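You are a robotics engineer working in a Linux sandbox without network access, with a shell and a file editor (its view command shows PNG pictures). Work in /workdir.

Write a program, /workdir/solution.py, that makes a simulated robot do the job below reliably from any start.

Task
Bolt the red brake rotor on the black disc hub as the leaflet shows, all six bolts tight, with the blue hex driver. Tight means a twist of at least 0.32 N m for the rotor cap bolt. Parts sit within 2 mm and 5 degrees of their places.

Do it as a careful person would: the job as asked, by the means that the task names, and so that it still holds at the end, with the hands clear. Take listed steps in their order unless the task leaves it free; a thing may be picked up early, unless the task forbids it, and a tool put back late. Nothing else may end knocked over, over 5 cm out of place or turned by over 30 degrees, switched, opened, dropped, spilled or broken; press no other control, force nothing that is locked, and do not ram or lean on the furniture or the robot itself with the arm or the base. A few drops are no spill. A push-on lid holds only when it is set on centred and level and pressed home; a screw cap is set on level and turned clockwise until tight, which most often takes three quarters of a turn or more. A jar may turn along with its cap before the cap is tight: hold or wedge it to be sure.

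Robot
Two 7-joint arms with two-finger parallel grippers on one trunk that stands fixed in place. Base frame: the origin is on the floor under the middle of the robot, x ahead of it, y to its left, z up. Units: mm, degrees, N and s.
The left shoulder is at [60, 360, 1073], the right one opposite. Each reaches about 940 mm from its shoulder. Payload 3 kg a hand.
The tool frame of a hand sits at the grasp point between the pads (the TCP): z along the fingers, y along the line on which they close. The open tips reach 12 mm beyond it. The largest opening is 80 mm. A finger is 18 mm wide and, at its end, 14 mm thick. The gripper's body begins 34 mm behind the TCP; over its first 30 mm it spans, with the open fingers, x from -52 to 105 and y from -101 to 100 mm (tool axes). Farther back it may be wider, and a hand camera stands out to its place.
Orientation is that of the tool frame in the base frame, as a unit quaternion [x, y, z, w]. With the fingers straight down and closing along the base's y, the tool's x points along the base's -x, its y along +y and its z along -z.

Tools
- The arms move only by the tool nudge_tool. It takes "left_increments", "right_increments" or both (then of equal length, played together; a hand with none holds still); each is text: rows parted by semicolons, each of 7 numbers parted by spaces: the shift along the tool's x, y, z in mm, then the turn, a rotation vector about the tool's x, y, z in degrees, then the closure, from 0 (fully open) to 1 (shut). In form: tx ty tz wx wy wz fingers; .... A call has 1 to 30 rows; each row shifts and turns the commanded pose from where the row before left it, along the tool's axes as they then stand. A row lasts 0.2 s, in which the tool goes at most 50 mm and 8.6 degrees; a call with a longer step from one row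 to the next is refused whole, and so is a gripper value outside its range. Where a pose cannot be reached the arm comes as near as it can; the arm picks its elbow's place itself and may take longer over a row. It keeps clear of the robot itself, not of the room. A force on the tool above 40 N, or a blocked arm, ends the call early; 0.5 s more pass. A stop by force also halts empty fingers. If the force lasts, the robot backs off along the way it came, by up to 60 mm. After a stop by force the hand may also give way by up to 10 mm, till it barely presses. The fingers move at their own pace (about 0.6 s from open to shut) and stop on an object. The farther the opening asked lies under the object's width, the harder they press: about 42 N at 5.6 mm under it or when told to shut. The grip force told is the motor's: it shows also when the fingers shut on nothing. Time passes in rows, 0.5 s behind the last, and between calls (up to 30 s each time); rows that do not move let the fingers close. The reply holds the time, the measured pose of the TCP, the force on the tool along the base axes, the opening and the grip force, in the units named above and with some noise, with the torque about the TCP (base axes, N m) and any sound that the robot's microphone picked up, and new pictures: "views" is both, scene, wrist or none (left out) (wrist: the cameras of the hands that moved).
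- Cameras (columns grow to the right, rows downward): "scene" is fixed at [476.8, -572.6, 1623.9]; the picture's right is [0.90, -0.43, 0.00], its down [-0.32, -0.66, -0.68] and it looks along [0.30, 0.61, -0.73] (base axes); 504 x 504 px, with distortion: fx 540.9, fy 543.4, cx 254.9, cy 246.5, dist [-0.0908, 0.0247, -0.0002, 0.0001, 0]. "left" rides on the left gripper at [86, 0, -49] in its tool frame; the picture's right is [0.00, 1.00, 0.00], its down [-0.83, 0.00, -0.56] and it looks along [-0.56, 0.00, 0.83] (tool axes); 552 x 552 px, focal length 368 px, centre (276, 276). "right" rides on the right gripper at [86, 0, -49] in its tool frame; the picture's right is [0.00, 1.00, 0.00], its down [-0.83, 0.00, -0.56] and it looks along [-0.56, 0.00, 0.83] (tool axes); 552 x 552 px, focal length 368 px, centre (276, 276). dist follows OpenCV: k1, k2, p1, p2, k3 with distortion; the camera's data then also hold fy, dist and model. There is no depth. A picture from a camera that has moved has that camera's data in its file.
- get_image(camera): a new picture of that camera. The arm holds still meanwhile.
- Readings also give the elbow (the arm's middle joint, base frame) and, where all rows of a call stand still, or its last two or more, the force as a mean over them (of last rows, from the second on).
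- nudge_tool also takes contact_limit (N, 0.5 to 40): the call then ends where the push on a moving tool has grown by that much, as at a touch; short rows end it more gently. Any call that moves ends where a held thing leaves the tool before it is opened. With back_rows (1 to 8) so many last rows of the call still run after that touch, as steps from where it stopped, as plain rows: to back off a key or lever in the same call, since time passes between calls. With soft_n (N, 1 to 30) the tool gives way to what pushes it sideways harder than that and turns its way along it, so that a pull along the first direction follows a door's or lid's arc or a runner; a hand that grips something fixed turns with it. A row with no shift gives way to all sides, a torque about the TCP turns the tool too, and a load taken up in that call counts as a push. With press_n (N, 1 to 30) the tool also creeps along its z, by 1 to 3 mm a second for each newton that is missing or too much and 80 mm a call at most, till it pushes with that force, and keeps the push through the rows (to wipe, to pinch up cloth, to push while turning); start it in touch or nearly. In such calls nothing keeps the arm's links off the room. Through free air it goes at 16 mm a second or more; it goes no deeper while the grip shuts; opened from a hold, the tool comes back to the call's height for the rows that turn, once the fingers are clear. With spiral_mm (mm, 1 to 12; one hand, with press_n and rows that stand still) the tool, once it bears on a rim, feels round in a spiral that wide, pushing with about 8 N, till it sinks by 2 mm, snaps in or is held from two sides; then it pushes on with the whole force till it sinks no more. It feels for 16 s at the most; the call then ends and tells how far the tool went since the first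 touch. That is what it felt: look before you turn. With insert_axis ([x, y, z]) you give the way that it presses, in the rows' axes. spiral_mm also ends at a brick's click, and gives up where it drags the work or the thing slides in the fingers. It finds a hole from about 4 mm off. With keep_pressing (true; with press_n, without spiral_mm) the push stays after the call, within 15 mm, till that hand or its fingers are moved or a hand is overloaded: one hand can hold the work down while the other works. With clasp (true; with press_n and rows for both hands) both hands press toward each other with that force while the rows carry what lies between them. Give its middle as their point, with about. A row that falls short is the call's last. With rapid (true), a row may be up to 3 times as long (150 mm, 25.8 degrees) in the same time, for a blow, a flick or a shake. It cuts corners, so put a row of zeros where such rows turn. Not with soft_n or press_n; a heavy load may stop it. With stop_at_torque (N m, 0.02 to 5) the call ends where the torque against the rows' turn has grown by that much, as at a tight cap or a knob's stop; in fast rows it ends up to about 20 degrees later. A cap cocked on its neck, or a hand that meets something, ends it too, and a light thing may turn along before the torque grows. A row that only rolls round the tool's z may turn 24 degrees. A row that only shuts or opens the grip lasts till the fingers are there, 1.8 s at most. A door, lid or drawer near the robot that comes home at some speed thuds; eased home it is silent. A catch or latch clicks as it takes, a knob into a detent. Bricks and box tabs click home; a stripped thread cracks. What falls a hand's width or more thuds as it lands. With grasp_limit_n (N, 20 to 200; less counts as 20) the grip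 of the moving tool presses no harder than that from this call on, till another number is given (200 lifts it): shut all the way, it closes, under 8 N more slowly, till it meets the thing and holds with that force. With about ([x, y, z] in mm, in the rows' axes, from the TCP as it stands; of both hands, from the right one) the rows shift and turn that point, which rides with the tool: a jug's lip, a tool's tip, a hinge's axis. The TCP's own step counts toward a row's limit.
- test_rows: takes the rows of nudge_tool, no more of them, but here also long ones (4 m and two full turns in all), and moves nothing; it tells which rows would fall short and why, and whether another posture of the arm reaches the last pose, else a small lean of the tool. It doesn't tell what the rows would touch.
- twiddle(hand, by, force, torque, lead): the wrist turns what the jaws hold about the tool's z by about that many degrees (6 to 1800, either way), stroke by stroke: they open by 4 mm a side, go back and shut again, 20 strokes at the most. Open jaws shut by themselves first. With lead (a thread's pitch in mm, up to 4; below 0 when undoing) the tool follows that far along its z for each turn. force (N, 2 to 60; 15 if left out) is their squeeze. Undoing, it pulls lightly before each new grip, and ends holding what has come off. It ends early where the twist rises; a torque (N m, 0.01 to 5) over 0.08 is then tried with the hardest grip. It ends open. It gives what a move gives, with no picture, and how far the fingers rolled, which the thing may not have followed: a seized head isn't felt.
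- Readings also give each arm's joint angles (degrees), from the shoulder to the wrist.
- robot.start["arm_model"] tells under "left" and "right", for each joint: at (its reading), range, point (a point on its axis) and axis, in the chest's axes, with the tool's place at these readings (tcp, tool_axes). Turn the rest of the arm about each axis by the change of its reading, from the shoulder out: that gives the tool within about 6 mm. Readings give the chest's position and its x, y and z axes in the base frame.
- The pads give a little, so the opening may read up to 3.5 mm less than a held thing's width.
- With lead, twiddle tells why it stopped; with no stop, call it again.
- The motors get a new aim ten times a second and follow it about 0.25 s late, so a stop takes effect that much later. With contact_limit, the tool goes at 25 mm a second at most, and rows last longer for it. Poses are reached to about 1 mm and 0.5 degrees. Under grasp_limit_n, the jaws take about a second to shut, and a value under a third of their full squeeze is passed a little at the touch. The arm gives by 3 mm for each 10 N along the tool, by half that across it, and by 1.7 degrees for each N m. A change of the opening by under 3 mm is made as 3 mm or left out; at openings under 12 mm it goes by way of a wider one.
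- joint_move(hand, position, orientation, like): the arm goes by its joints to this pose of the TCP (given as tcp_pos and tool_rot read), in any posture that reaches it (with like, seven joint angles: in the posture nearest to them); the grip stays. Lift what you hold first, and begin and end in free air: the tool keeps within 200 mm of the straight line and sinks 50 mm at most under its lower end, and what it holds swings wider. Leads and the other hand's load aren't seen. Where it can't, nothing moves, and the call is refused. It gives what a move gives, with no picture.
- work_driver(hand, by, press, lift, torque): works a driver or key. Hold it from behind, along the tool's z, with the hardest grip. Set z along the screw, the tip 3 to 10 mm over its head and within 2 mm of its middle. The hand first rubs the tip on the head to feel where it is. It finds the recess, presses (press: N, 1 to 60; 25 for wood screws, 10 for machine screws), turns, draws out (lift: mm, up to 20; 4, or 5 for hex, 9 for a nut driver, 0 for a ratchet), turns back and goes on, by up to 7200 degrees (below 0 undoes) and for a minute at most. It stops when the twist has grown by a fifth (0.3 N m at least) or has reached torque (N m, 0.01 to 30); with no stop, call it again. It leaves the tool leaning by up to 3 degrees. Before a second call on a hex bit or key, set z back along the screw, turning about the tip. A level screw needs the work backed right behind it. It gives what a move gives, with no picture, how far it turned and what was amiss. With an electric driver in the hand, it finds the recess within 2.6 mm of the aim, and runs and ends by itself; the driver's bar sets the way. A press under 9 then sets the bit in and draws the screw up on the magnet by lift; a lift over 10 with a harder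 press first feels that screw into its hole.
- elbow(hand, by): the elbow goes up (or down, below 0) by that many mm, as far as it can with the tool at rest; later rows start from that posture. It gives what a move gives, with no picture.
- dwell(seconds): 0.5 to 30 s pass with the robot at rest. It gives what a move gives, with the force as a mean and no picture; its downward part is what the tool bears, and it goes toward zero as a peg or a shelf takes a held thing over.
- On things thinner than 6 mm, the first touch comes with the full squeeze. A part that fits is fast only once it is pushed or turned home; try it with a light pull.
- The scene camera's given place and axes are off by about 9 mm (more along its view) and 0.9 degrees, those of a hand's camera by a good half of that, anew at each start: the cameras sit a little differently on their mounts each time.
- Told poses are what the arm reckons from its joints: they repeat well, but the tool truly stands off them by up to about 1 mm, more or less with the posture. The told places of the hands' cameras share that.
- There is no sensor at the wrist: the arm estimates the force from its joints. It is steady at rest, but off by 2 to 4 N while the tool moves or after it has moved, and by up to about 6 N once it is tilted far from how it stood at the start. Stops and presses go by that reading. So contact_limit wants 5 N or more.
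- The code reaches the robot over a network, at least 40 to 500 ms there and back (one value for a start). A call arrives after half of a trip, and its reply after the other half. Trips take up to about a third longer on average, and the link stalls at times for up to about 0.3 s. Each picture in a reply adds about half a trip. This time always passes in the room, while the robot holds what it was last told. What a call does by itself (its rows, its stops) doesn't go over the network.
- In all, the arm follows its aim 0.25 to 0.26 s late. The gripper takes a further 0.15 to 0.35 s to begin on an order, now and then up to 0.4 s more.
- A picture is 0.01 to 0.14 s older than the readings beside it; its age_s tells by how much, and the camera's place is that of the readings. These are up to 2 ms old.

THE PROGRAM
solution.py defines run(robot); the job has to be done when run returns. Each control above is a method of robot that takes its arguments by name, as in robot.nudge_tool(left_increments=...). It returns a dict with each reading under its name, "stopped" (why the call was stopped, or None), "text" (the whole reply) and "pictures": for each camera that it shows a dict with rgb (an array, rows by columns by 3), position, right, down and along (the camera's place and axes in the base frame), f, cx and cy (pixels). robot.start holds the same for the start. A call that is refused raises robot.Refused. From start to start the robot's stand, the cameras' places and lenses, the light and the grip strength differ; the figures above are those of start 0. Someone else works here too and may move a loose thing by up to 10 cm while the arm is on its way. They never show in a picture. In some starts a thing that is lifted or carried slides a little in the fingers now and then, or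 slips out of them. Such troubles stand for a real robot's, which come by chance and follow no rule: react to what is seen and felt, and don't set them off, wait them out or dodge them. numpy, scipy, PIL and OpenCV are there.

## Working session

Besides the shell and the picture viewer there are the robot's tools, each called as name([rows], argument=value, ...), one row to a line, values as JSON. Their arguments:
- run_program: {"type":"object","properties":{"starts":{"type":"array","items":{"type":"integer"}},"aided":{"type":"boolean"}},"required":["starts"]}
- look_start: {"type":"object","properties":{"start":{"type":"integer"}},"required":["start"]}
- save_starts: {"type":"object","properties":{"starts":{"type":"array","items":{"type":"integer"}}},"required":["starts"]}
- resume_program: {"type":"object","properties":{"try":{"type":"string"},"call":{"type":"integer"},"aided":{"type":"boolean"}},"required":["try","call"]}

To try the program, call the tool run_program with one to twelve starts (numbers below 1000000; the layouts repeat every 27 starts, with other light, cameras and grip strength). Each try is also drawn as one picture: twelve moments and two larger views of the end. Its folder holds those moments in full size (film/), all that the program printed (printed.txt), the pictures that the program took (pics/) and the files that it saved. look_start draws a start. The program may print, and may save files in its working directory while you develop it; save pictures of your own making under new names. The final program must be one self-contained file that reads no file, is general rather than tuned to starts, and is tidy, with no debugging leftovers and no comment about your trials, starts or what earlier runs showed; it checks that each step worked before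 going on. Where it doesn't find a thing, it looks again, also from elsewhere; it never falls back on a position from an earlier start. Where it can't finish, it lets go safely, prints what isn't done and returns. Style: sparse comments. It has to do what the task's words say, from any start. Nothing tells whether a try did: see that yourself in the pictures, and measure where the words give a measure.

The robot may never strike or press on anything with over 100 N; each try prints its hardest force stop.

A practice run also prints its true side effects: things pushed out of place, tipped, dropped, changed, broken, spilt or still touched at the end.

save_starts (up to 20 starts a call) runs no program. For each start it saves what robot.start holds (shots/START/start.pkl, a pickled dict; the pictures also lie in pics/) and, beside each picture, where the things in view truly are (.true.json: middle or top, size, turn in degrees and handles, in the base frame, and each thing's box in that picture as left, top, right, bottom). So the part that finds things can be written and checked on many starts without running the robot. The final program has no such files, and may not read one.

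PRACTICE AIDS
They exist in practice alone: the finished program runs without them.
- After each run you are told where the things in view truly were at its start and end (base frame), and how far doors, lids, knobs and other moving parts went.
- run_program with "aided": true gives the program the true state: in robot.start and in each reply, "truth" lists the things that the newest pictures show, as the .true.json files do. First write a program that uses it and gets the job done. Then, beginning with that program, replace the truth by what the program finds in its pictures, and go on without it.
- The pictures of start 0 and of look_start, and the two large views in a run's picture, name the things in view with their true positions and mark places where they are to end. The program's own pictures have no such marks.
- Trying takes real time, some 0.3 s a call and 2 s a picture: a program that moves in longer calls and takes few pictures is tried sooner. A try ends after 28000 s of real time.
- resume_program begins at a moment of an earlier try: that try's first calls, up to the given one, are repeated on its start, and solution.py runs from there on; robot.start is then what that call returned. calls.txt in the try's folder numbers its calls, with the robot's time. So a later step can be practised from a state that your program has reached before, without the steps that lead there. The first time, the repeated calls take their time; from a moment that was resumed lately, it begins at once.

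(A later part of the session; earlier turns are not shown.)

run_program(starts=[0,2,3,4,5,7,10,13], aided=true)

```text
start 0: the program ran to its end; ended at 71 s after 49 calls; force stops 0; side effects: none; picture: runs/015_start0/film.png
truly, at the start (base frame, mm): red brake rotor middle [760.0, 240.0, 838.0], turned -70.0 degrees; rotor cap bolt middle [690.0, -30.0, 825.0], turned -90.0 degrees; rotor cap bolt middle [690.0, -58.0, 825.0], turned -90.0 degrees; rotor cap bolt middle [690.0, -86.0, 825.0], turned -90.0 degrees; rotor cap bolt middle [690.0, -114.0, 825.0], turned -90.0 degrees; rotor cap bolt middle [690.0, -142.0, 825.0], turned -90.0 degrees; rotor cap bolt middle [690.0, -170.0, 825.0], turned -90.0 degrees; blue hex driver middle [800.0, -120.0, 871.0], turned -90.0 degrees
truly, at the end (base frame, mm): red brake rotor middle [760.0, 240.0, 838.0], turned -70.0 degrees; rotor cap bolt middle [690.0, -30.0, 825.0], turned -90.0 degrees; rotor cap bolt middle [690.0, -58.0, 825.0], turned -90.0 degrees; rotor cap bolt middle [690.0, -86.0, 825.0], turned -90.0 degrees; rotor cap bolt middle [690.0, -114.0, 825.0], turned -90.0 degrees; rotor cap bolt middle [690.0, -142.0, 825.0], turned -90.0 degrees; rotor cap bolt middle [690.0, -170.0, 825.0], turned -90.0 degrees; blue hex driver middle [800.0, -120.0, 871.0], turned -90.0 degrees; rotor job board middle [740.0, 70.0, 824.0], turned -90.0 degrees; rotor leaflet middle [960.0, -180.0, 933.0], turned -90.0 degrees; black disc hub middle [785.0, 70.0, 877.0], turned -90.0 degrees; green star driver middle [730.0, 529.0, 806.0], turned -90.0 degrees
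 -0.2] tq[-0.22, -0.22, 0.07] w80.0 g0.1 
rotor t13.2 p[692.2 171.9 998.7] e[-0.72 -1.02  0.31] rv[ 3.89 -9.89 44.87] f[-1.   1.1  0.1] tq[-0.07, -0.05, 0.12] w80.0 g0.1 
rotor t16.1 p[672.7 263.1 942.9] e[-0.15 -0.25  0.17] rv[ -3.47 -24.9  -14.82] f[-1.6 -1.   0.6] tq[-0.04, -0.36, 0.11] w80.0 g0.1 
hub t19.5 p[ 751.3   85.7 1044.2] e[-0.77  0.34  0.43] rv[ -1.04  -4.97 -24.97] f[-0.4  2.3  0.4] tq[-0.37, -0.28, -0.11] w80.0 g0.1 
hub t21.2 p[ 768.8   77.8 1003.3] e[-0.14  0.31  0.27] rv[ -3.59 -14.94 -24.9 ] f[-0.3  1.   0.4] tq[-0.08, 0.06, 0.04] w80.0 g0.1 
rack t26.8 p[685.1 -99.6 949.2] e[ 0.75  0.4  -0.09] rv[-0.23 10.21 -0.23] f[-0.1  0.7  0.4] tq[-0.01, 0.04, 0.01] w80.0 g0.0 
rack t28.7 p[ 609.4 -100.2  942.5] e[ 0.15 -0.2   0.3 ] rv[  0.12 -20.28  -0.23] f[-1.1  0.5  0.4] tq[-0.14, -0.11, 0.03] w80.0 g0.1 
rack t32.0 p[ 685.  -131.1  955.3] e[0.54 0.31 0.53] rv[ 0.25  0.37 80.18] f[ 0.4 -1.   0.1] tq[-0.06, -0.01, -0.13] w80.0 g0.0 
rack t36.8 p[674.7 -72.1 954.4] e[ 0.65  0.28 -0.37] rv[  0.     0.   -60.26] f[-0.3 -1.   0.3] tq[-0.01, -0.07, 0.02] w80.0 g0.1 
drv t41.0 p[ 754.9 -128.1 1035.1] e[ 0.31 -0.09 -0.07] rv[  1.15 -10.11   9.77] f[0.1 0.9 0.9] tq[-0.19, 0.11, 0.02] w80.0 g0.1 
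drv t44.3 p[ 790.  -120.3  984.9] e[-0.  -0.3 -0.1] rv[-0.25  0.   90.32] f[0.6 0.7 0.7] tq[-0.06, 0.14, -0.01] w80.0 g0.1 
hub t47.3 p[ 744.2   50.7 1040.6] e[0.99 0.19 0.43] rv[ 2.31 -9.95 24.52] f[ 0.  -0.1 -0.5] tq[0.03, -0.19, -0.01] w80.0 g0.0 
bolt t51.9 p[ 690.3 -170.   854.8] e[ 0.3  0.  -0.2] rv[ 0.13 -0.13 89.84] f[-0.6  1.3 -0.4] tq[-0.19, -0.08, -0.07] w15.6 g0.1 
grip t56.1 p[ 690.3 -169.6  840.1] e[ 0.3  0.4 -0.4] rv[ 0.   -0.13 90.  ] f[-0.1 -1.1  1. ] tq[0.01, -0.01, 0.13] w7.0 g41.4 
     rotor cap bolt [690.0, -170.0, 826.0] -90.0 0 [819.0, 832.0]
held t58.4 p[ 690.2 -170.4  870.1] e[ 0.2 -0.4  0.1] rv[ 0.13 -0.13 89.84] f[-0.1  0.  -1.6] tq[0.01, 0.04, 0.05] w7.0 g42.6 
     rotor cap bolt [690.0, -171.0, 856.0] -90.0 0 [849.0, 862.0]
held t60.9 p[ 690.1 -169.3  980.2] e[0.1 0.7 0.2] rv[ 0.   -0.12 40.24] f[ 0.3  0.3 -0.6] tq[-0.05, -0.12, 0.07] w7.0 g41.8 
     rotor cap bolt [690.0, -170.0, 966.0] -140.0 0 [959.0, 972.0]
held t63.7 p[ 689.9 -169.6  854.7] e[-0.1  0.4 -0.3] rv[-0.13  0.25 90.  ] f[ 0.  -0.5 -0.4] tq[-0.02, -0.03, -0.05] w7.0 g42.3 
     rotor cap bolt [690.0, -170.0, 840.0] -90.0 0 [834.0, 847.0]
back t71.0 p[ 689.6 -170.4  889.6] e[-0.4 -0.4 -0.4] rv[-0.13  0.25 90.  ] f[-0.4  0.5  0.1] tq[-0.11, -0.07, -0.07] w16.1 g0.1

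start 2: the program ran to its end; ended at 64 s after 49 calls; force stops 0; side effects: none; picture: runs/015_start2/film.png
truly, at the start (base frame, mm): red brake rotor middle [710.0, 190.0, 838.0], turned -70.0 degrees; rotor cap bolt middle [640.0, -80.0, 825.0], turned -90.0 degrees; rotor cap bolt middle [640.0, -108.0, 825.0], turned -90.0 degrees; rotor cap bolt middle [640.0, -136.0, 825.0], turned -90.0 degrees; rotor cap bolt middle [640.0, -164.0, 825.0], turned -90.0 degrees; rotor cap bolt middle [640.0, -192.0, 825.0], turned -90.0 degrees; rotor cap bolt middle [640.0, -220.0, 825.0], turned -90.0 degrees; blue hex driver middle [750.0, -170.0, 871.0], turned -90.0 degrees; black disc hub middle [735.0, 20.0, 877.0], turned -90.0 degrees; rotor job board middle [690.0, 20.0, 824.0], turned -90.0 degrees; rotor leaflet middle [910.0, -230.0, 933.0], turned -90.0 degrees; green star driver middle [680.0, 479.0, 806.0], turned -90.0 degrees
truly, at the end (base frame, mm): red brake rotor middle [710.0, 190.0, 838.0], turned -70.0 degrees; rotor cap bolt middle [640.0, -80.0, 825.0], turned -90.0 degrees; rotor cap bolt middle [640.0, -108.0, 825.0], turned -90.0 degrees; rotor cap bolt middle [640.0, -136.0, 825.0], turned -90.0 degrees; rotor cap bolt middle [640.0, -164.0, 825.0], turned -90.0 degrees; rotor cap bolt middle [640.0, -192.0, 825.0], turned -90.0 degrees; rotor cap bolt middle [640.0, -220.0, 825.0], turned -90.0 degrees; blue hex driver middle [750.0, -170.0, 871.0], turned -90.0 degrees; rotor job board middle [690.0, 20.0, 824.0], turned -90.0 degrees; rotor leaflet middle [910.0, -230.0, 933.0], turned -90.0 degrees; black disc hub middle [735.0, 20.0, 877.0], turned -90.0 degrees
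 -85.4 ] f[-0.2  1.5 -0.3] tq[-0.3, -0.11, 0.04] w79.9 g0.1 
rotor t11.1 p[643.4 123.  998.8] e[0.48 0.08 0.41] rv[ 4.   -9.54 45.09] f[0.9 1.8 0.1] tq[-0.27, 0.17, 0.0] w79.9 g0.0 
rotor t13.6 p[622.7 213.6 942.4] e[-0.15  0.25 -0.33] rv[ -3.59 -25.01 -14.71] f[-0.8  0.   0.5] tq[-0.25, 0.03, -0.02] w79.9 g0.1 
hub t16.8 p[ 701.1   35.9 1044.4] e[-0.97  0.54  0.63] rv[ -1.04  -5.08 -25.08] f[-0.1  1.1 -0.8] tq[-0.23, -0.01, -0.05] w79.9 g0.2 
hub t18.0 p[ 719.1   28.  1003.5] e[0.16 0.51 0.47] rv[ -3.24 -14.82 -24.9 ] f[0.3 0.8 0.3] tq[-0.16, 0.12, 0.01] w79.9 g0.1 
rack t22.2 p[ 634.1 -149.7  949.7] e[-0.25  0.3   0.41] rv[-0.23  9.98 -0.23] f[ 0.2 -1.5  0.2] tq[0.24, 0.01, 0.09] w79.9 g0.1 
rack t24.1 p[ 558.8 -150.   942.4] e[-0.45  0.    0.2 ] rv[  0.   -20.04   0.23] f[ 2.1 -0.6  0. ] tq[0.21, 0.3, 0.09] w79.9 g0.1 
rack t27.1 p[ 634.2 -180.6  955.1] e[-0.26  0.81  0.33] rv[-0.12  0.12 80.18] f[ 0.9 -1.4  0.1] tq[0.16, 0.06, 0.01] w79.9 g0.1 
rack t31.8 p[ 623.9 -122.2  954.9] e[-0.15  0.18  0.13] rv[ -0.24   0.   -60.1 ] f[ 2.2 -1.2 -0.2] tq[-0.01, 0.17, -0.03] w79.9 g0.0 
drv t35.6 p[ 704.9 -177.9 1035. ] e[ 0.31  0.11 -0.17] rv[  0.69 -10.    10.11] f[ 1.9  0.  -0.1] tq[-0.04, 0.08, 0.11] w79.9 g0.0 
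drv t38.7 p[ 740.2 -169.8  984.6] e[ 0.2  0.2 -0.4] rv[-0.13  0.13 90.32] f[ 1.5 -2.   0.6] tq[0.14, 0.11, 0.08] w79.9 g0.1 
hub t41.4 p[ 693.6    0.  1040. ] e[ 0.39 -0.51 -0.17] rv[ 1.96 -9.71 24.5 ] f[ 0.5 -1.3  0.6] tq[0.03, -0.05, 0.06] w79.9 g0.0 
bolt t45.7 p[ 639.7 -220.3  854.4] e[-0.3 -0.3 -0.6] rv[ 0.13  0.25 90.08] f[ 0.9 -1.4  0.2] tq[0.08, 0.18, -0.17] w15.6 g0.0 
grip t49.6 p[ 639.9 -220.3  840.4] e[-0.1 -0.3 -0.1] rv[ 0.13  0.25 90.08] f[ 0.7 -0.6  1. ] tq[-0.11, -0.02, 0.06] w7.1 g39.8 
     rotor cap bolt [640.0, -220.0, 826.0] -90.0 0 [819.0, 832.0]
held t51.7 p[ 639.8 -219.7  869.8] e[-0.2  0.3 -0.2] rv[ 0.13  0.25 90.08] f[ 1.3 -0.6 -2.7] tq[-0.16, 0.14, -0.17] w7.1 g39.7 
     rotor cap bolt [640.0, -220.0, 855.0] -90.0 0 [848.0, 861.0]
held t54.0 p[ 640.1 -219.3  979.3] e[ 0.1  0.7 -0.7] rv[ 0.    0.   40.24] f[1.1 0.3 0.4] tq[0.01, 0.07, -0.12] w7.1 g39.9 
     rotor cap bolt [639.0, -219.0, 965.0] -140.0 0 [958.0, 971.0]
held t56.7 p[ 639.7 -219.8  854.1] e[-0.3  0.2 -0.9] rv[ 0.  0. 90.] f[ 1.9 -1.4  0.9] tq[-0.01, 0.1, -0.1] w7.1 g40.0 
     rotor cap bolt [639.0, -220.0, 839.0] -90.0 0 [833.0, 846.0]
back t63.3 p[ 639.9 -220.2  889. ] e[-0.1 -0.2 -1. ] rv[ 0.    0.   89.92] f[ 1.1 -2.8 -1.8] tq[0.2, 0.05, 0.02] w16.0 g0.0

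start 3: the program ran to its end; ended at 69 s after 49 calls; force stops 0; side effects: none; picture: runs/015_start3/film.png
truly, at the start (base frame, mm): red brake rotor middle [710.0, 140.0, 838.0], turned -70.0 degrees; rotor cap bolt middle [640.0, -130.0, 825.0], turned -90.0 degrees; rotor cap bolt middle [640.0, -158.0, 825.0], turned -90.0 degrees; rotor cap bolt middle [640.0, -186.0, 825.0], turned -90.0 degrees; rotor cap bolt middle [640.0, -214.0, 825.0], turned -90.0 degrees; rotor cap bolt middle [640.0, -242.0, 825.0], turned -90.0 degrees; rotor cap bolt middle [640.0, -270.0, 825.0], turned -90.0 degrees; blue hex driver middle [750.0, -220.0, 871.0], turned -90.0 degrees; black disc hub middle [735.0, -30.0, 877.0], turned -90.0 degrees; rotor job board middle [690.0, -30.0, 824.0], turned -90.0 degrees
truly, at the end (base frame, mm): red brake rotor middle [710.0, 140.0, 838.0], turned -70.0 degrees; rotor cap bolt middle [640.0, -130.0, 825.0], turned -90.0 degrees; rotor cap bolt middle [640.0, -158.0, 825.0], turned -90.0 degrees; rotor cap bolt middle [640.0, -186.0, 825.0], turned -90.0 degrees; rotor cap bolt middle [640.0, -214.0, 825.0], turned -90.0 degrees; rotor cap bolt middle [640.0, -242.0, 825.0], turned -90.0 degrees; rotor cap bolt middle [641.0, -270.0, 825.0], turned -90.0 degrees; blue hex driver middle [750.0, -220.0, 871.0], turned -90.0 degrees; rotor job board middle [690.0, -30.0, 824.0], turned -90.0 degrees; rotor leaflet middle [910.0, -280.0, 933.0], turned -90.0 degrees; black disc hub middle [735.0, -30.0, 877.0], turned -90.0 degrees
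-0.13, -0.01, -0.1] w80.0 g0.1 
rotor t12.3 p[642.6  73.5 998.1] e[-0.32  0.58 -0.29] rv[ 3.77 -9.31 45.24] f[-0.4  0.  -0.2] tq[-0.15, 0.13, -0.14] w80.0 g0.2 
rotor t15.0 p[622.5 163.3 942.4] e[-0.35 -0.05 -0.33] rv[ -3.48 -25.15 -14.83] f[-1.9  0.7 -0.1] tq[0.2, -0.28, 0.11] w80.0 g0.1 
hub t19.1 p[ 702.   -14.7 1044.8] e[-0.07 -0.06  1.03] rv[ -1.04  -4.85 -24.97] f[ 0.6 -0.5 -0.5] tq[0.0, 0.14, -0.01] w80.0 g0.1 
hub t21.2 p[ 719.   -22.5 1003.3] e[0.06 0.01 0.27] rv[ -3.24 -14.82 -24.9 ] f[-0.5  0.7  0.9] tq[-0.03, -0.02, 0.06] w80.0 g0.0 
rack t25.8 p[ 634.6 -199.6  949.6] e[0.25 0.4  0.31] rv[-0.11  9.98 -0.11] f[-2.3 -0.3  0.3] tq[-0.16, -0.37, -0.28] w80.0 g0.1 
rack t27.6 p[ 558.8 -200.   942.3] e[-0.45  0.    0.1 ] rv[  0.23 -20.39   0.12] f[-0.3 -1.4  0.3] tq[0.03, 0.04, -0.11] w80.0 g0.1 
rack t30.9 p[ 634.3 -231.7  955. ] e[-0.16 -0.29  0.23] rv[ 0.12 -0.12 80.02] f[-2.4 -2.  -0.6] tq[0.1, -0.25, -0.1] w80.0 g0.0 
rack t35.5 p[ 624.7 -172.3  955.4] e[0.65 0.08 0.63] rv[ -0.12  -0.24 -60.41] f[-1.  -2.4  0.4] tq[0.09, -0.05, -0.05] w80.0 g0.0 
drv t39.5 p[ 704.5 -227.8 1035. ] e[-0.09  0.21 -0.17] rv[  1.03 -10.    10.  ] f[-2.  -2.4  0.3] tq[0.22, -0.05, -0.16] w80.0 g0.1 
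drv t42.8 p[ 740.7 -220.9  985.4] e[ 0.7 -0.9  0.4] rv[-0.13 -0.25 90.16] f[-1.6  0.2 -0.5] tq[-0.13, -0.27, -0.04] w80.0 g0.1 
hub t45.6 p[ 693.6  -50.3 1039.9] e[ 0.39 -0.81 -0.27] rv[ 2.2  -9.95 24.41] f[-0.6 -1.8  0.2] tq[-0.01, -0.18, -0.17] w80.0 g0.1 
bolt t50.2 p[ 640.1 -270.   854.9] e[ 0.1  0.  -0.1] rv[ 0.13 -0.13 89.84] f[-1.5 -1.6  0.1] tq[-0.03, -0.2, -0.24] w16.1 g0.0 
grip t54.3 p[ 640.1 -270.1  840.3] e[ 0.1 -0.1 -0.2] rv[ 0.13 -0.13 89.84] f[ 0.  -1.6  0.5] tq[-0.05, -0.06, -0.13] w7.2 g30.1 
     rotor cap bolt [640.0, -270.0, 826.0] -90.0 0 [819.0, 832.0]
held t56.6 p[ 640.  -270.7  869.5] e[ 0.  -0.7 -0.5] rv[ 0.13 -0.13 89.84] f[-1.3 -3.1 -2. ] tq[0.36, 0.04, -0.17] w7.2 g30.2 
     rotor cap bolt [640.0, -271.0, 855.0] -90.0 0 [849.0, 862.0]
held t59.0 p[ 639.7 -270.3  979.9] e[-0.3 -0.3 -0.1] rv[-0.12 -0.12 39.88] f[-1.1 -1.9 -1.9] tq[-0.03, -0.18, -0.18] w7.2 g29.7 
     rotor cap bolt [640.0, -270.0, 965.0] -140.0 0 [959.0, 972.0]
held t61.9 p[ 640.1 -270.   854. ] e[ 0.1  0.  -1. ] rv[-0.25 -0.13 90.  ] f[-1.4 -0.4  0.2] tq[-0.22, -0.15, -0.01] w7.2 g30.4 
     rotor cap bolt [640.0, -270.0, 840.0] -90.0 1 [833.0, 846.0]
back t69.0 p[ 639.7 -269.7  890.1] e[-0.3  0.3  0.1] rv[ 0.    0.   89.84] f[-1.6 -2.3 -1.5] tq[0.25, 0.02, -0.27] w16.2 g0.0

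start 4: the program ran to its end; ended at 79 s after 49 calls; force stops 0; side effects: none; picture: runs/015_start4/film.png
truly, at the start (base frame, mm): red brake rotor middle [810.0, 140.0, 838.0], turned -70.0 degrees; rotor cap bolt middle [740.0, -130.0, 825.0], turned -90.0 degrees; rotor cap bolt middle [740.0, -158.0, 825.0], turned -90.0 degrees; rotor cap bolt middle [740.0, -186.0, 825.0], turned -90.0 degrees; rotor cap bolt middle [740.0, -214.0, 825.0], turned -90.0 degrees; rotor cap bolt middle [740.0, -242.0, 825.0], turned -90.0 degrees; rotor cap bolt middle [740.0, -270.0, 825.0], turned -90.0 degrees; blue hex driver middle [850.0, -220.0, 871.0], turned -90.0 degrees; rotor job board middle [790.0, -30.0, 824.0], turned -90.0 degrees; black disc hub middle [835.0, -30.0, 877.0], turned -90.0 degrees; green star driver middle [780.0, 429.0, 806.0], turned -90.0 degrees
truly, at the end (base frame, mm): red brake rotor middle [810.0, 140.0, 838.0], turned -70.0 degrees; rotor cap bolt middle [740.0, -130.0, 825.0], turned -90.0 degrees; rotor cap bolt middle [740.0, -158.0, 825.0], turned -90.0 degrees; rotor cap bolt middle [740.0, -186.0, 825.0], turned -90.0 degrees; rotor cap bolt middle [740.0, -214.0, 825.0], turned -90.0 degrees; rotor cap bolt middle [740.0, -242.0, 825.0], turned -90.0 degrees; rotor cap bolt middle [740.0, -270.0, 825.0], turned -90.0 degrees; blue hex driver middle [850.0, -220.0, 871.0], turned -90.0 degrees; rotor job board middle [790.0, -30.0, 824.0], turned -90.0 degrees; rotor leaflet middle [1010.0, -280.0, 933.0], turned -90.0 degrees; black disc hub middle [835.0, -30.0, 877.0], turned -90.0 degrees; green star driver middle [780.0, 429.0, 806.0], turned -90.0 degrees
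-0.8  1.3] tq[0.01, -0.1, 0.02] w80.0 g0.0 
rotor t14.1 p[742.7  72.6 998.3] e[-0.22 -0.32 -0.09] rv[ 3.88 -9.65 45.08] f[-2.4  0.6  1.5] tq[0.06, -0.25, -0.04] w80.0 g0.0 
rotor t17.2 p[722.9 163.4 943.2] e[0.05 0.05 0.47] rv[ -3.36 -24.9  -14.82] f[-2.3 -0.1  0.6] tq[0.21, -0.3, -0.08] w80.0 g0.0 
hub t21.6 p[ 793.5    5.2 1042.5] e[0. 0. 0.] rv[ -1.5   -7.39 -24.03] f[-1.4  1.   2.9] tq[-0.11, -0.23, -0.03] w80.0 g0.1 
hub t24.1 p[ 817.9  -22.  1003.1] e[-1.04  0.51  0.07] rv[ -3.13 -14.82 -24.9 ] f[-0.5 -0.3  2.1] tq[0.1, -0.05, -0.11] w80.0 g0.1 
rack t31.2 p[ 734.1 -199.5  948.9] e[-0.25  0.5  -0.39] rv[ 0.11 10.1   0.11] f[-0.4 -0.3  3.5] tq[0.12, -0.27, -0.02] w80.0 g0.1 
rack t33.4 p[ 659.2 -200.2  942.9] e[-0.05 -0.2   0.7 ] rv[  0.12 -20.15  -0.12] f[-1.9  0.9  2. ] tq[-0.07, -0.07, 0.08] w80.0 g0.1 
rack t37.0 p[ 734.4 -231.3  955.7] e[-0.06  0.11  0.93] rv[ 0.25 -0.25 80.18] f[-1.8  1.9  1.1] tq[-0.2, -0.18, -0.02] w80.0 g0.0 
rack t42.0 p[ 723.6 -172.6  955.3] e[-0.45 -0.22  0.53] rv[  0.24  -0.12 -60.26] f[-0.6 -2.3  1.4] tq[0.31, -0.16, -0.04] w80.0 g0.0 
drv t46.4 p[ 805.1 -228.3 1034.7] e[ 0.51 -0.29 -0.47] rv[  0.69 -10.    10.11] f[-1.5 -0.9  2.5] tq[0.06, -0.13, 0.16] w80.0 g0.0 
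drv t49.9 p[ 839.1 -220.   984.5] e[-0.9  0.  -0.5] rv[-0.13  0.   90.16] f[-0.7 -1.4  2.9] tq[0.06, -0.02, 0.01] w80.0 g0.0 
hub t53.0 p[ 793.8  -49.8 1040.4] e[ 0.59 -0.31  0.23] rv[ 1.96 -9.71 24.5 ] f[-1.3 -0.7  2. ] tq[0.09, 0.03, -0.01] w80.0 g0.0 
bolt t58.1 p[ 739.9 -269.7  854.5] e[-0.1  0.3 -0.5] rv[-0.13 -0.25 89.68] f[ 0.9 -0.9  3.2] tq[0.14, 0.09, 0.04] w15.8 g0.0 
grip t62.7 p[ 739.7 -270.   840.8] e[-0.3 -0.   0.3] rv[ 0.   -0.25 90.16] f[-1.7 -0.7  3. ] tq[0.25, -0.23, 0.04] w6.9 g33.0 
     rotor cap bolt [740.0, -270.0, 826.0] -90.0 0 [819.0, 832.0]
held t65.2 p[ 739.9 -270.1  870.4] e[-0.1 -0.1  0.4] rv[ 0.   -0.25 90.08] f[-1.3 -0.7  0. ] tq[0.11, -0.1, -0.17] w6.9 g33.8 
     rotor cap bolt [740.0, -270.0, 855.0] -90.0 0 [848.0, 861.0]
held t67.9 p[ 739.3 -270.1  979.6] e[-0.7 -0.1 -0.4] rv[ 0.    0.   40.13] f[-1.1 -0.7  0.7] tq[0.14, -0.26, -0.06] w6.9 g33.0 
     rotor cap bolt [740.0, -270.0, 965.0] -140.0 0 [959.0, 972.0]
held t71.0 p[ 739.4 -270.2  854.5] e[-0.6 -0.2 -0.5] rv[ 0.13  0.13 89.84] f[-0.5 -0.9  2.5] tq[0.15, -0.21, 0.0] w6.9 g33.2 
     rotor cap bolt [740.0, -270.0, 840.0] -90.0 0 [833.0, 846.0]
back t78.5 p[ 739.8 -270.1  888.6] e[-0.2 -0.1 -1.4] rv[ 0.13  0.13 89.84] f[-0.8 -1.3  1.9] tq[0.2, -0.16, 0.04] w16.0 g0.2

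start 5: the program ran to its end; ended at 75 s after 49 calls; force stops 0; side effects: none; picture: runs/015_start5/film.png
truly, at the start (base frame, mm): red brake rotor middle [760.0, 190.0, 838.0], turned -70.0 degrees; rotor cap bolt middle [690.0, -80.0, 825.0], turned -90.0 degrees; rotor cap bolt middle [690.0, -108.0, 825.0], turned -90.0 degrees; rotor cap bolt middle [690.0, -136.0, 825.0], turned -90.0 degrees; rotor cap bolt middle [690.0, -164.0, 825.0], turned -90.0 degrees; rotor cap bolt middle [690.0, -192.0, 825.0], turned -90.0 degrees; rotor cap bolt middle [690.0, -220.0, 825.0], turned -90.0 degrees; blue hex driver middle [800.0, -170.0, 871.0], turned -90.0 degrees; rotor leaflet middle [960.0, -230.0, 933.0], turned -90.0 degrees; rotor job board middle [740.0, 20.0, 824.0], turned -90.0 degrees; black disc hub middle [785.0, 20.0, 877.0], turned -90.0 degrees; green star driver middle [730.0, 479.0, 806.0], turned -90.0 degrees
truly, at the end (base frame, mm): red brake rotor middle [760.0, 190.0, 838.0], turned -70.0 degrees; rotor cap bolt middle [690.0, -80.0, 825.0], turned -90.0 degrees; rotor cap bolt middle [690.0, -108.0, 825.0], turned -90.0 degrees; rotor cap bolt middle [690.0, -136.0, 825.0], turned -90.0 degrees; rotor cap bolt middle [690.0, -164.0, 825.0], turned -90.0 degrees; rotor cap bolt middle [690.0, -192.0, 825.0], turned -90.0 degrees; rotor cap bolt middle [690.0, -220.0, 825.0], turned -43.0 degrees; blue hex driver middle [800.0, -170.0, 871.0], turned -90.0 degrees; rotor job board middle [740.0, 20.0, 824.0], turned -90.0 degrees; rotor leaflet middle [960.0, -230.0, 933.0], turned -90.0 degrees; black disc hub middle [785.0, 20.0, 877.0], turned -90.0 degrees; green star driver middle [730.0, 479.0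, 806.0], turned -90.0 degrees
] tq[0.08, 0.05, -0.16] w80.0 g0.0 
rotor t13.5 p[693.  122.4 997.6] e[ 0.08 -0.52 -0.79] rv[ 3.89 -9.78 45.13] f[ 0.  -1.7 -1. ] tq[0.21, 0.07, -0.14] w80.0 g0.1 
rotor t16.4 p[672.8 212.9 942.7] e[-0.05 -0.45 -0.03] rv[ -3.24 -25.26 -15.06] f[ 0.  -0.6 -1.3] tq[0.11, -0.14, -0.16] w80.0 g0.0 
hub t20.2 p[ 751.7   35.8 1043.5] e[-0.37  0.44 -0.27] rv[ -1.16  -4.85 -24.97] f[-0.4  1.1 -2.4] tq[-0.17, -0.06, -0.21] w80.0 g0.1 
hub t22.0 p[ 768.9   26.9 1003.2] e[-0.04 -0.59  0.17] rv[ -3.24 -14.71 -24.9 ] f[-1.3 -0.3 -1.2] tq[-0.04, -0.21, -0.16] w80.0 g0.0 
rack t27.2 p[ 684.3 -150.1  949.4] e[-0.05 -0.1   0.11] rv[ 0.   10.1  -0.23] f[-0.5  1.  -0.7] tq[-0.02, -0.02, 0.04] w80.0 g0.1 
rack t29.4 p[ 609.  -149.8  942.6] e[-0.25  0.2   0.4 ] rv[ -0.12 -20.04   0.23] f[0.6 0.3 0.3] tq[0.22, 0.02, 0.12] w80.0 g0.1 
rack t33.0 p[ 684.6 -181.5  954.7] e[ 0.14 -0.09 -0.07] rv[ 0.12  0.25 80.18] f[-0.9  1.6  0. ] tq[-0.02, -0.02, -0.03] w80.0 g0.0 
rack t37.9 p[ 673.8 -122.5  954.7] e[-0.25 -0.12 -0.07] rv[  0.     0.12 -60.16] f[ 0.8 -0.3 -0.9] tq[0.11, 0.1, 0.19] w80.0 g0.1 
drv t42.4 p[ 754.8 -179.3 1034.6] e[ 0.21 -1.29 -0.57] rv[ 0.92 -9.88 10.  ] f[-1.7  2.4 -0.6] tq[-0.14, -0.17, 0.01] w80.0 g0.1 
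drv t46.0 p[ 790.3 -170.   984.7] e[ 0.3  0.  -0.3] rv[ 0.13  0.13 90.16] f[-1.2  0.6 -0.1] tq[-0.02, -0.03, 0.12] w80.0 g0.1 
hub t49.2 p[ 743.5   -0.8 1040. ] e[ 0.29 -1.31 -0.17] rv[ 2.31 -9.95 24.52] f[-0.4  0.   0.8] tq[0.06, -0.05, 0.03] w80.0 g0.0 
bolt t54.1 p[ 689.6 -219.9  854.6] e[-0.4  0.1 -0.4] rv[-0.13  0.25 89.92] f[-1.8  1.9 -0.7] tq[0.06, -0.1, 0.06] w16.3 g0.1 
grip t58.9 p[ 690.  -219.9  840.3] e[-0.   0.1 -0.2] rv[-0.13  0.25 89.84] f[-0.5  0.3  0.9] tq[0.15, -0.05, 0.06] w7.0 g40.3 
     rotor cap bolt [690.0, -220.0, 826.0] -90.0 0 [819.0, 832.0]
held t61.4 p[ 690.2 -219.9  869.8] e[ 0.2  0.1 -0.2] rv[-0.13  0.25 89.84] f[-0.3  1.2 -1.1] tq[-0.06, -0.1, -0.02] w7.0 g39.2 
     rotor cap bolt [691.0, -220.0, 855.0] -90.0 0 [849.0, 862.0]
held t64.1 p[ 689.8 -220.5  979.3] e[-0.2 -0.5 -0.7] rv[ 0.23  0.   40.13] f[-0.5 -0.2 -0.5] tq[0.14, 0.01, -0.01] w7.0 g40.0 
     rotor cap bolt [690.0, -221.0, 965.0] -92.0 0 [958.0, 971.0]
held t67.2 p[ 689.5 -220.3  854. ] e[-0.5 -0.3 -1. ] rv[ 0.25 -0.13 89.68] f[-0.3  2.1  0.4] tq[-0.22, -0.08, 0.1] w7.0 g39.9 
     rotor cap bolt [690.0, -220.0, 839.0] -43.0 0 [833.0, 846.0]
back t74.4 p[ 689.5 -220.6  887.9] e[-0.5 -0.6 -2.1] rv[ 0.25 -0.13 89.68] f[-1.4  2.  -0.7] tq[-0.12, -0.16, 0.01] w16.0 g0.0

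start 7: the program ran to its end; ended at 70 s after 49 calls; force stops 0; side effects: none; picture: runs/015_start7/film.png
truly, at the start (base frame, mm): red brake rotor middle [660.0, 190.0, 838.0], turned -70.0 degrees; rotor cap bolt middle [590.0, -80.0, 825.0], turned -90.0 degrees; rotor cap bolt middle [590.0, -108.0, 825.0], turned -90.0 degrees; rotor cap bolt middle [590.0, -136.0, 825.0], turned -90.0 degrees; rotor cap bolt middle [590.0, -164.0, 825.0], turned -90.0 degrees; rotor cap bolt middle [590.0, -192.0, 825.0], turned -90.0 degrees; rotor cap bolt middle [590.0, -220.0, 825.0], turned -90.0 degrees; blue hex driver middle [700.0, -170.0, 871.0], turned -90.0 degrees; black disc hub middle [685.0, 20.0, 877.0], turned -90.0 degrees; rotor job board middle [640.0, 20.0, 824.0], turned -90.0 degrees; green star driver middle [630.0, 479.0, 806.0], turned -90.0 degrees; rotor leaflet middle [860.0, -230.0, 933.0], turned -90.0 degrees
truly, at the end (base frame, mm): red brake rotor middle [660.0, 190.0, 838.0], turned -70.0 degrees; rotor cap bolt middle [590.0, -80.0, 825.0], turned -90.0 degrees; rotor cap bolt middle [590.0, -108.0, 825.0], turned -90.0 degrees; rotor cap bolt middle [590.0, -136.0, 825.0], turned -90.0 degrees; rotor cap bolt middle [590.0, -164.0, 825.0], turned -90.0 degrees; rotor cap bolt middle [590.0, -192.0, 825.0], turned -90.0 degrees; rotor cap bolt middle [590.0, -220.0, 825.0], turned -90.0 degrees; blue hex driver middle [700.0, -170.0, 871.0], turned -90.0 degrees; rotor job board middle [640.0, 20.0, 824.0], turned -90.0 degrees; rotor leaflet middle [860.0, -230.0, 933.0], turned -90.0 degrees; black disc hub middle [685.0, 20.0, 877.0], turned -90.0 degrees; green star driver middle [630.0, 479.0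, 806.0], turned -90.0 degrees; tyre lever middle [749.0, 552.0, 803.0], turned -86.0 degrees
5.24] f[-2.3 -0.9  1.9] tq[-0.02, -0.28, 0.04] w79.9 g0.1 
rotor t12.5 p[593.1 123.1 998.7] e[0.18 0.18 0.31] rv[ 3.77 -9.42 44.98] f[-0.4 -1.2 -1.7] tq[0.03, 0.13, -0.03] w79.9 g0.0 
rotor t15.3 p[573.2 214.1 942.8] e[0.35 0.75 0.07] rv[ -3.59 -24.9  -14.82] f[-0.3 -2.3  2. ] tq[0.07, 0.19, 0.12] w79.9 g0.1 
hub t18.8 p[ 652.2   36.  1045. ] e[0.13 0.64 1.23] rv[ -1.04  -4.85 -24.97] f[-1.5 -2.3  0.6] tq[0.03, 0.05, -0.13] w79.9 g0.0 
hub t20.3 p[ 669.2   27.3 1004.1] e[ 0.26 -0.19  1.07] rv[ -3.48 -14.71 -24.68] f[-0.3 -2.1  1.3] tq[0.0, 0.15, 0.15] w79.9 g0.1 
rack t24.8 p[ 584.4 -149.9  948.8] e[ 0.05  0.1  -0.49] rv[-0.11  9.98 -0.11] f[ 0.3 -0.2 -0.2] tq[-0.11, -0.12, -0.21] w79.9 g0.0 
rack t26.9 p[ 509.  -150.1  942.6] e[-0.25 -0.1   0.4 ] rv[  0.12 -20.28  -0.12] f[ 0.9  0.4 -0.2] tq[-0.1, -0.05, 0.16] w79.9 g0.1 
rack t30.2 p[ 584.2 -181.7  955. ] e[-0.26 -0.29  0.23] rv[ 0.12  0.   80.18] f[ 0.5 -0.8 -0.5] tq[0.11, -0.12, 0.07] w79.9 g0.1 
rack t34.9 p[ 573.5 -122.2  955. ] e[-0.55  0.18  0.23] rv[ -0.24   0.12 -60.1 ] f[0.8 0.1 0.1] tq[0.02, -0.12, 0.02] w79.9 g0.0 
drv t39.0 p[ 655.  -177.6 1034.7] e[ 0.41  0.41 -0.47] rv[ 0.8  -9.88 10.  ] f[0.  0.5 0.1] tq[0.0, -0.15, -0.03] w79.9 g0.1 
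drv t42.3 p[ 690.2 -169.2  985.3] e[0.2 0.8 0.3] rv[ 0.    0.   90.16] f[ 1.  -0.2 -0.6] tq[0.06, 0.02, 0.03] w79.9 g0.0 
hub t45.3 p[ 643.7    0.5 1039.5] e[ 0.49 -0.01 -0.67] rv[ 2.43 -9.83 24.74] f[ 1.2  0.2 -0.3] tq[-0.03, -0.05, -0.09] w79.9 g0.0 
bolt t50.0 p[ 589.8 -220.1  854.5] e[-0.2 -0.1 -0.5] rv[ 0.13  0.   90.  ] f[ 0.4  0.4 -0.2] tq[-0.06, -0.16, 0.01] w16.1 g0.1 
grip t54.2 p[ 590.  -220.1  840.3] e[-0.  -0.1 -0.2] rv[ 0.13  0.   90.  ] f[1.1 0.  0.9] tq[0.07, -0.08, 0.21] w7.3 g24.9 
     rotor cap bolt [590.0, -220.0, 826.0] -90.0 0 [819.0, 832.0]
held t56.5 p[ 589.9 -219.8  869.9] e[-0.1  0.2 -0.1] rv[ 0.13  0.   90.  ] f[ 1.6  0.2 -0.2] tq[-0.01, 0.05, -0.1] w7.3 g25.1 
     rotor cap bolt [590.0, -220.0, 855.0] -90.0 0 [849.0, 862.0]
held t59.1 p[ 590.2 -220.1  980. ] e[ 0.2 -0.1  0. ] rv[ 0.    0.   40.13] f[ 0.5 -0.3 -1.6] tq[0.16, -0.2, -0.03] w7.3 g25.0 
     rotor cap bolt [590.0, -220.0, 965.0] -140.0 0 [958.0, 971.0]
held t62.0 p[ 589.6 -219.8  854.4] e[-0.4  0.2 -0.6] rv[-0.13  0.13 89.84] f[-0.2 -0.2 -0.2] tq[0.13, -0.13, -0.07] w7.3 g25.2 
     rotor cap bolt [590.0, -220.0, 840.0] -90.0 0 [833.0, 846.0]
back t69.0 p[ 589.5 -219.7  888.7] e[-0.5  0.3 -1.3] rv[-0.13  0.13 89.84] f[ 1.2 -0.1 -0.8] tq[0.11, -0.09, 0.01] w16.2 g0.0

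start 10: the program ran to its end; ended at 79 s after 49 calls; force stops 0; side effects: none; picture: runs/015_start10/film.png
truly, at the start (base frame, mm): red brake rotor middle [810.0, 140.0, 838.0], turned -70.0 degrees; rotor cap bolt middle [740.0, -130.0, 825.0], turned -90.0 degrees; rotor cap bolt middle [740.0, -158.0, 825.0], turned -90.0 degrees; rotor cap bolt middle [740.0, -186.0, 825.0], turned -90.0 degrees; rotor cap bolt middle [740.0, -214.0, 825.0], turned -90.0 degrees; rotor cap bolt middle [740.0, -242.0, 825.0], turned -90.0 degrees; rotor cap bolt middle [740.0, -270.0, 825.0], turned -90.0 degrees; green star driver middle [780.0, 429.0, 806.0], turned -90.0 degrees; rotor job board middle [790.0, -30.0, 824.0], turned -90.0 degrees; black disc hub middle [835.0, -30.0, 877.0], turned -90.0 degrees; blue hex driver middle [850.0, -220.0, 871.0], turned -90.0 degrees
truly, at the end (base frame, mm): red brake rotor middle [810.0, 140.0, 838.0], turned -70.0 degrees; rotor cap bolt middle [740.0, -130.0, 825.0], turned -90.0 degrees; rotor cap bolt middle [740.0, -158.0, 825.0], turned -90.0 degrees; rotor cap bolt middle [740.0, -186.0, 825.0], turned -90.0 degrees; rotor cap bolt middle [740.0, -214.0, 825.0], turned -90.0 degrees; rotor cap bolt middle [740.0, -242.0, 825.0], turned -90.0 degrees; rotor cap bolt middle [740.0, -270.0, 825.0], turned -121.0 degrees; blue hex driver middle [850.0, -220.0, 871.0], turned -90.0 degrees; rotor job board middle [790.0, -30.0, 824.0], turned -90.0 degrees; rotor leaflet middle [1010.0, -280.0, 933.0], turned -90.0 degrees; black disc hub middle [835.0, -30.0, 877.0], turned -90.0 degrees; green star driver middle [780.0, 429.0, 806.0], turned -90.0 degrees
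tq[0.11, -0.21, -0.01] w80.0 g0.0 
rotor t14.1 p[742.3  73.3 998.4] e[-0.62  0.38  0.01] rv[ 3.88 -9.65 45.08] f[ 0.3 -0.4 -0.6] tq[-0.01, -0.02, 0.05] w80.0 g0.0 
rotor t17.3 p[722.8 163.4 942.6] e[-0.05  0.05 -0.13] rv[ -3.36 -25.01 -14.71] f[-0.3 -1.5  1.9] tq[0.07, -0.12, -0.01] w80.0 g0.1 
hub t21.9 p[ 792.7    5.7 1042.1] e[0. 0. 0.] rv[ -1.15  -7.16 -23.78] f[-1.5 -1.9 -0.3] tq[0.25, -0.05, -0.02] w80.0 g0.1 
hub t23.8 p[ 818.9  -23.2 1003.8] e[-0.04 -0.69  0.77] rv[ -3.48 -14.95 -25.03] f[-1.  -2.5  0.2] tq[0.26, -0.03, 0.15] w80.0 g0.0 
rack t30.0 p[ 734.8 -199.1  950.5] e[0.45 0.9  1.21] rv[-0.11  9.98  0.11] f[ 0.5  2.4 -0.8] tq[-0.39, -0.12, -0.25] w80.0 g0.0 
rack t32.2 p[ 658.9 -199.1  942.6] e[-0.35  0.9   0.4 ] rv[  0.   -20.28   0.23] f[ 0.1  2.2 -0.3] tq[-0.07, -0.15, -0.12] w80.0 g0.0 
rack t35.8 p[ 734.3 -230.3  954.8] e[-0.16  1.11  0.03] rv[ 0.12  0.25 80.34] f[-2.1  1.3 -2. ] tq[-0.28, -0.35, 0.06] w80.0 g0.0 
rack t40.8 p[ 724.1 -171.9  954.8] e[0.05 0.48 0.03] rv[  0.12   0.   -60.41] f[-0.4 -0.1  0.4] tq[-0.06, -0.33, 0.0] w80.0 g0.2 
drv t45.2 p[ 804.7 -227.1 1035.5] e[0.11 0.91 0.33] rv[  0.92 -10.11  10.34] f[-0.2  0.3 -1. ] tq[-0.03, -0.18, -0.11] w80.0 g0.1 
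drv t48.8 p[ 839.6 -219.5  985.1] e[-0.4  0.5  0.1] rv[ 0.13  0.13 90.16] f[-1.3  0.6 -0.5] tq[-0.07, -0.26, -0.02] w80.0 g0.0 
hub t51.9 p[ 793.3  -49.8 1040.1] e[ 0.09 -0.31 -0.07] rv[ 1.97 -9.83 24.63] f[-0.8  0.2  0.9] tq[0.08, -0.34, -0.24] w80.0 g0.1 
bolt t57.3 p[ 739.6 -269.4  854.2] e[-0.4  0.6 -0.8] rv[-0.13  0.   90.  ] f[-0.6  0.3 -0.2] tq[0.09, -0.21, -0.12] w16.0 g0.1 
grip t62.1 p[ 739.6 -269.5  840.6] e[-0.4  0.5  0.1] rv[-0.13  0.   90.  ] f[-1.8 -0.1  0.7] tq[-0.01, -0.27, 0.07] w7.2 g22.8 
     rotor cap bolt [740.0, -270.0, 826.0] -90.0 0 [819.0, 832.0]
held t64.7 p[ 739.6 -269.5  869.5] e[-0.4  0.5 -0.5] rv[-0.13  0.   90.  ] f[-1.7  0.3  0.8] tq[-0.12, -0.32, -0.13] w7.2 g22.7 
     rotor cap bolt [740.0, -270.0, 854.0] -90.0 0 [848.0, 861.0]
held t67.5 p[ 739.8 -269.   979. ] e[-0.2  1.  -1. ] rv[-0.23  0.23 40.13] f[-1.5  0.9 -0.7] tq[-0.07, -0.22, -0.1] w7.2 g23.6 
     rotor cap bolt [739.0, -269.0, 965.0] -140.0 0 [959.0, 972.0]
held t70.7 p[ 739.6 -269.7  854.1] e[-0.4  0.3 -0.9] rv[ 0.25 -0.13 89.84] f[-0.4  1.6  0.2] tq[-0.2, 0.0, -0.11] w7.0 g23.6 
     rotor cap bolt [740.0, -270.0, 839.0] -121.0 0 [832.0, 845.0]
back t78.4 p[ 739.2 -269.7  888.4] e[-0.8  0.3 -1.6] rv[ 0.25 -0.13 89.84] f[-1.3  0.5 -1.4] tq[-0.21, -0.23, -0.08] w16.0 g0.0

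start 13: the program ran to its end; ended at 83 s after 49 calls; force stops 0; side effects: none; picture: runs/015_start13/film.png
truly, at the start (base frame, mm): red brake rotor middle [710.0, 190.0, 838.0], turned -70.0 degrees; rotor cap bolt middle [640.0, -80.0, 825.0], turned -90.0 degrees; rotor cap bolt middle [640.0, -108.0, 825.0], turned -90.0 degrees; rotor cap bolt middle [640.0, -136.0, 825.0], turned -90.0 degrees; rotor cap bolt middle [640.0, -164.0, 825.0], turned -90.0 degrees; rotor cap bolt middle [640.0, -192.0, 825.0], turned -90.0 degrees; rotor cap bolt middle [640.0, -220.0, 825.0], turned -90.0 degrees; blue hex driver middle [750.0, -170.0, 871.0], turned -90.0 degrees; rotor leaflet middle [910.0, -230.0, 933.0], turned -90.0 degrees; black disc hub middle [735.0, 20.0, 877.0], turned -90.0 degrees; rotor job board middle [690.0, 20.0, 824.0], turned -90.0 degrees; green star driver middle [680.0, 479.0, 806.0], turned -90.0 degrees
truly, at the end (base frame, mm): red brake rotor middle [710.0, 190.0, 838.0], turned -70.0 degrees; rotor cap bolt middle [640.0, -80.0, 825.0], turned -90.0 degrees; rotor cap bolt middle [640.0, -108.0, 825.0], turned -90.0 degrees; rotor cap bolt middle [640.0, -136.0, 825.0], turned -90.0 degrees; rotor cap bolt middle [640.0, -164.0, 825.0], turned -90.0 degrees; rotor cap bolt middle [640.0, -192.0, 825.0], turned -90.0 degrees; rotor cap bolt middle [640.0, -220.0, 825.0], turned -90.0 degrees; blue hex driver middle [750.0, -170.0, 871.0], turned -90.0 degrees; rotor job board middle [690.0, 20.0, 824.0], turned -90.0 degrees; rotor leaflet middle [910.0, -230.0, 933.0], turned -90.0 degrees; black disc hub middle [735.0, 20.0, 877.0], turned -90.0 degrees
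.17 -0.52  0.45] rv[  3.78   3.9  -85.15] f[ 1.2 -0.2 -0.6] tq[-0.13, 0.06, 0.11] w80.0 g0.1 
rotor t15.0 p[642.4 122.6 998.5] e[-0.52 -0.32  0.11] rv[ 4.   -9.42 45.09] f[ 0.9 -2.1 -0.8] tq[0.18, 0.06, 0.14] w80.0 g0.1 
rotor t18.4 p[622.8 213.5 942.9] e[-0.05  0.15  0.17] rv[ -3.36 -24.9  -14.82] f[ 0.7 -1.4 -0.9] tq[-0.01, -0.05, 0.05] w80.0 g0.1 
hub t22.7 p[ 700.8   35.4 1044. ] e[-1.27  0.04  0.23] rv[ -1.15  -4.97 -24.83] f[ 1.  -0.5 -1.1] tq[-0.08, 0.06, -0.03] w80.0 g0.0 
hub t24.7 p[ 718.    26.9 1004.5] e[-0.94 -0.59  1.47] rv[ -3.13 -14.83 -24.79] f[ 0.9  0.3 -0.2] tq[-0.11, 0.16, -0.07] w80.0 g0.0 
rack t30.1 p[ 634.7 -149.4  948.7] e[ 0.35  0.6  -0.59] rv[ 0.23  9.87 -0.11] f[-0.8  3.5 -2. ] tq[-0.38, -0.07, 0.05] w80.0 g0.0 
rack t32.6 p[ 559.1 -149.6  942.7] e[-0.15  0.4   0.5 ] rv[  0.12 -20.39  -0.12] f[ 0.7  3.7 -1.4] tq[-0.32, -0.01, 0.02] w80.0 g0.0 
rack t36.4 p[ 634.7 -181.6  954.8] e[ 0.24 -0.19  0.03] rv[ 0.37  0.   79.86] f[ 1.3  2.  -1.7] tq[-0.12, 0.06, 0.06] w80.0 g0.1 
rack t41.7 p[ 624.5 -122.5  955.2] e[ 0.45 -0.12  0.43] rv[  0.24   0.   -60.41] f[ 1.2  2.7 -0.7] tq[-0.27, 0.04, 0.06] w80.0 g0.0 
drv t46.6 p[ 705.3 -177.1 1035.1] e[ 0.71  0.91 -0.07] rv[  0.8  -10.11  10.  ] f[-0.3  2.2 -1. ] tq[-0.16, -0.08, -0.05] w80.0 g0.1 
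drv t50.4 p[ 740.7 -169.5  984.9] e[ 0.7  0.5 -0.1] rv[ 0.13  0.13 89.84] f[ 0.8  3.  -0.1] tq[-0.25, 0.03, -0.02] w80.0 g0.0 
hub t53.8 p[ 693.4    1.  1039.8] e[ 0.19  0.49 -0.37] rv[ 1.97 -9.95 24.63] f[-0.7  0.9 -1.2] tq[0.07, -0.22, 0.09] w80.0 g0.1 
bolt t59.3 p[ 640.  -219.6  854.8] e[ 0.   0.4 -0.2] rv[ 0.13 -0.13 90.  ] f[ 1.1  1.4 -1.2] tq[-0.15, 0.09, 0.01] w16.0 g0.0 
grip t64.4 p[ 640.2 -219.6  840.2] e[ 0.2  0.4 -0.3] rv[ 0.13 -0.13 90.  ] f[-0.1  3.  -1.6] tq[-0.29, 0.03, 0.03] w7.4 g23.1 
held t67.2 p[ 639.8 -219.2  870. ] e[-0.2  0.8  0. ] rv[ 0.13 -0.13 90.  ] f[ 0.1  1.  -1.7] tq[-0.11, -0.06, 0.08] w7.4 g22.7 
     rotor cap bolt [640.0, -220.0, 855.0] -90.0 0 [849.0, 862.0]
held t70.4 p[ 639.8 -219.5  979. ] e[-0.2  0.5 -1. ] rv[ 0.23  0.   40.24] f[ 0.4  1.7 -2. ] tq[-0.15, -0.04, -0.06] w7.4 g22.7 
     rotor cap bolt [639.0, -220.0, 965.0] -140.0 0 [959.0, 972.0]
held t73.8 p[ 639.9 -219.4  854.5] e[-0.1  0.6 -0.5] rv[ 0.13  0.13 89.68] f[ 0.5  2.3 -1.6] tq[-0.23, -0.13, 0.09] w7.4 g22.8 
     rotor cap bolt [640.0, -220.0, 840.0] -90.0 0 [833.0, 846.0]
back t81.9 p[ 640.3 -219.8  888.6] e[ 0.3  0.2 -1.4] rv[ 0.   0.  89.6] f[-0.9  2.8 -0.8] tq[-0.26, -0.06, 0.01] w16.4 g0.1
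```

```bash
cd /workdir; ls runs; ls -l --time-style=full-iso runs/*/printed.txt | tail -8
```

```text
003_start1
004_start1
005_start1
006_start1
007_start1
008_start1
009_start1
010_start1
011_start1
012_start1
013_start1
014_start1
015_start0
015_start10
015_start13
015_start2
015_start3
015_start4
015_start5
015_start7
-rw-r--r-- 1 agent agent 3172 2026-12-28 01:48:39.947105526 +0000 runs/015_start0/printed.txt
-rw-r--r-- 1 agent agent 3176 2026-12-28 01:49:05.891106474 +0000 runs/015_start10/printed.txt
-rw-r--r-- 1 agent agent 3115 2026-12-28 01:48:49.279105867 +0000 runs/015_start13/printed.txt
-rw-r--r-- 1 agent agent 3150 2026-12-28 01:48:35.591105367 +0000 runs/015_start2/printed.txt
-rw-r--r-- 1 agent agent 3185 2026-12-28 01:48:57.935106183 +0000 runs/015_start3/printed.txt
-rw-r--r-- 1 agent agent 3170 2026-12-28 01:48:45.091105714 +0000 runs/015_start4/printed.txt
-rw-r--r-- 1 agent agent 3172 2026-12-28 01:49:03.843106399 +0000 runs/015_start5/printed.txt
-rw-r--r-- 1 agent agent 3149 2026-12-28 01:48:59.983106258 +0000 runs/015_start7/printed.txt
```

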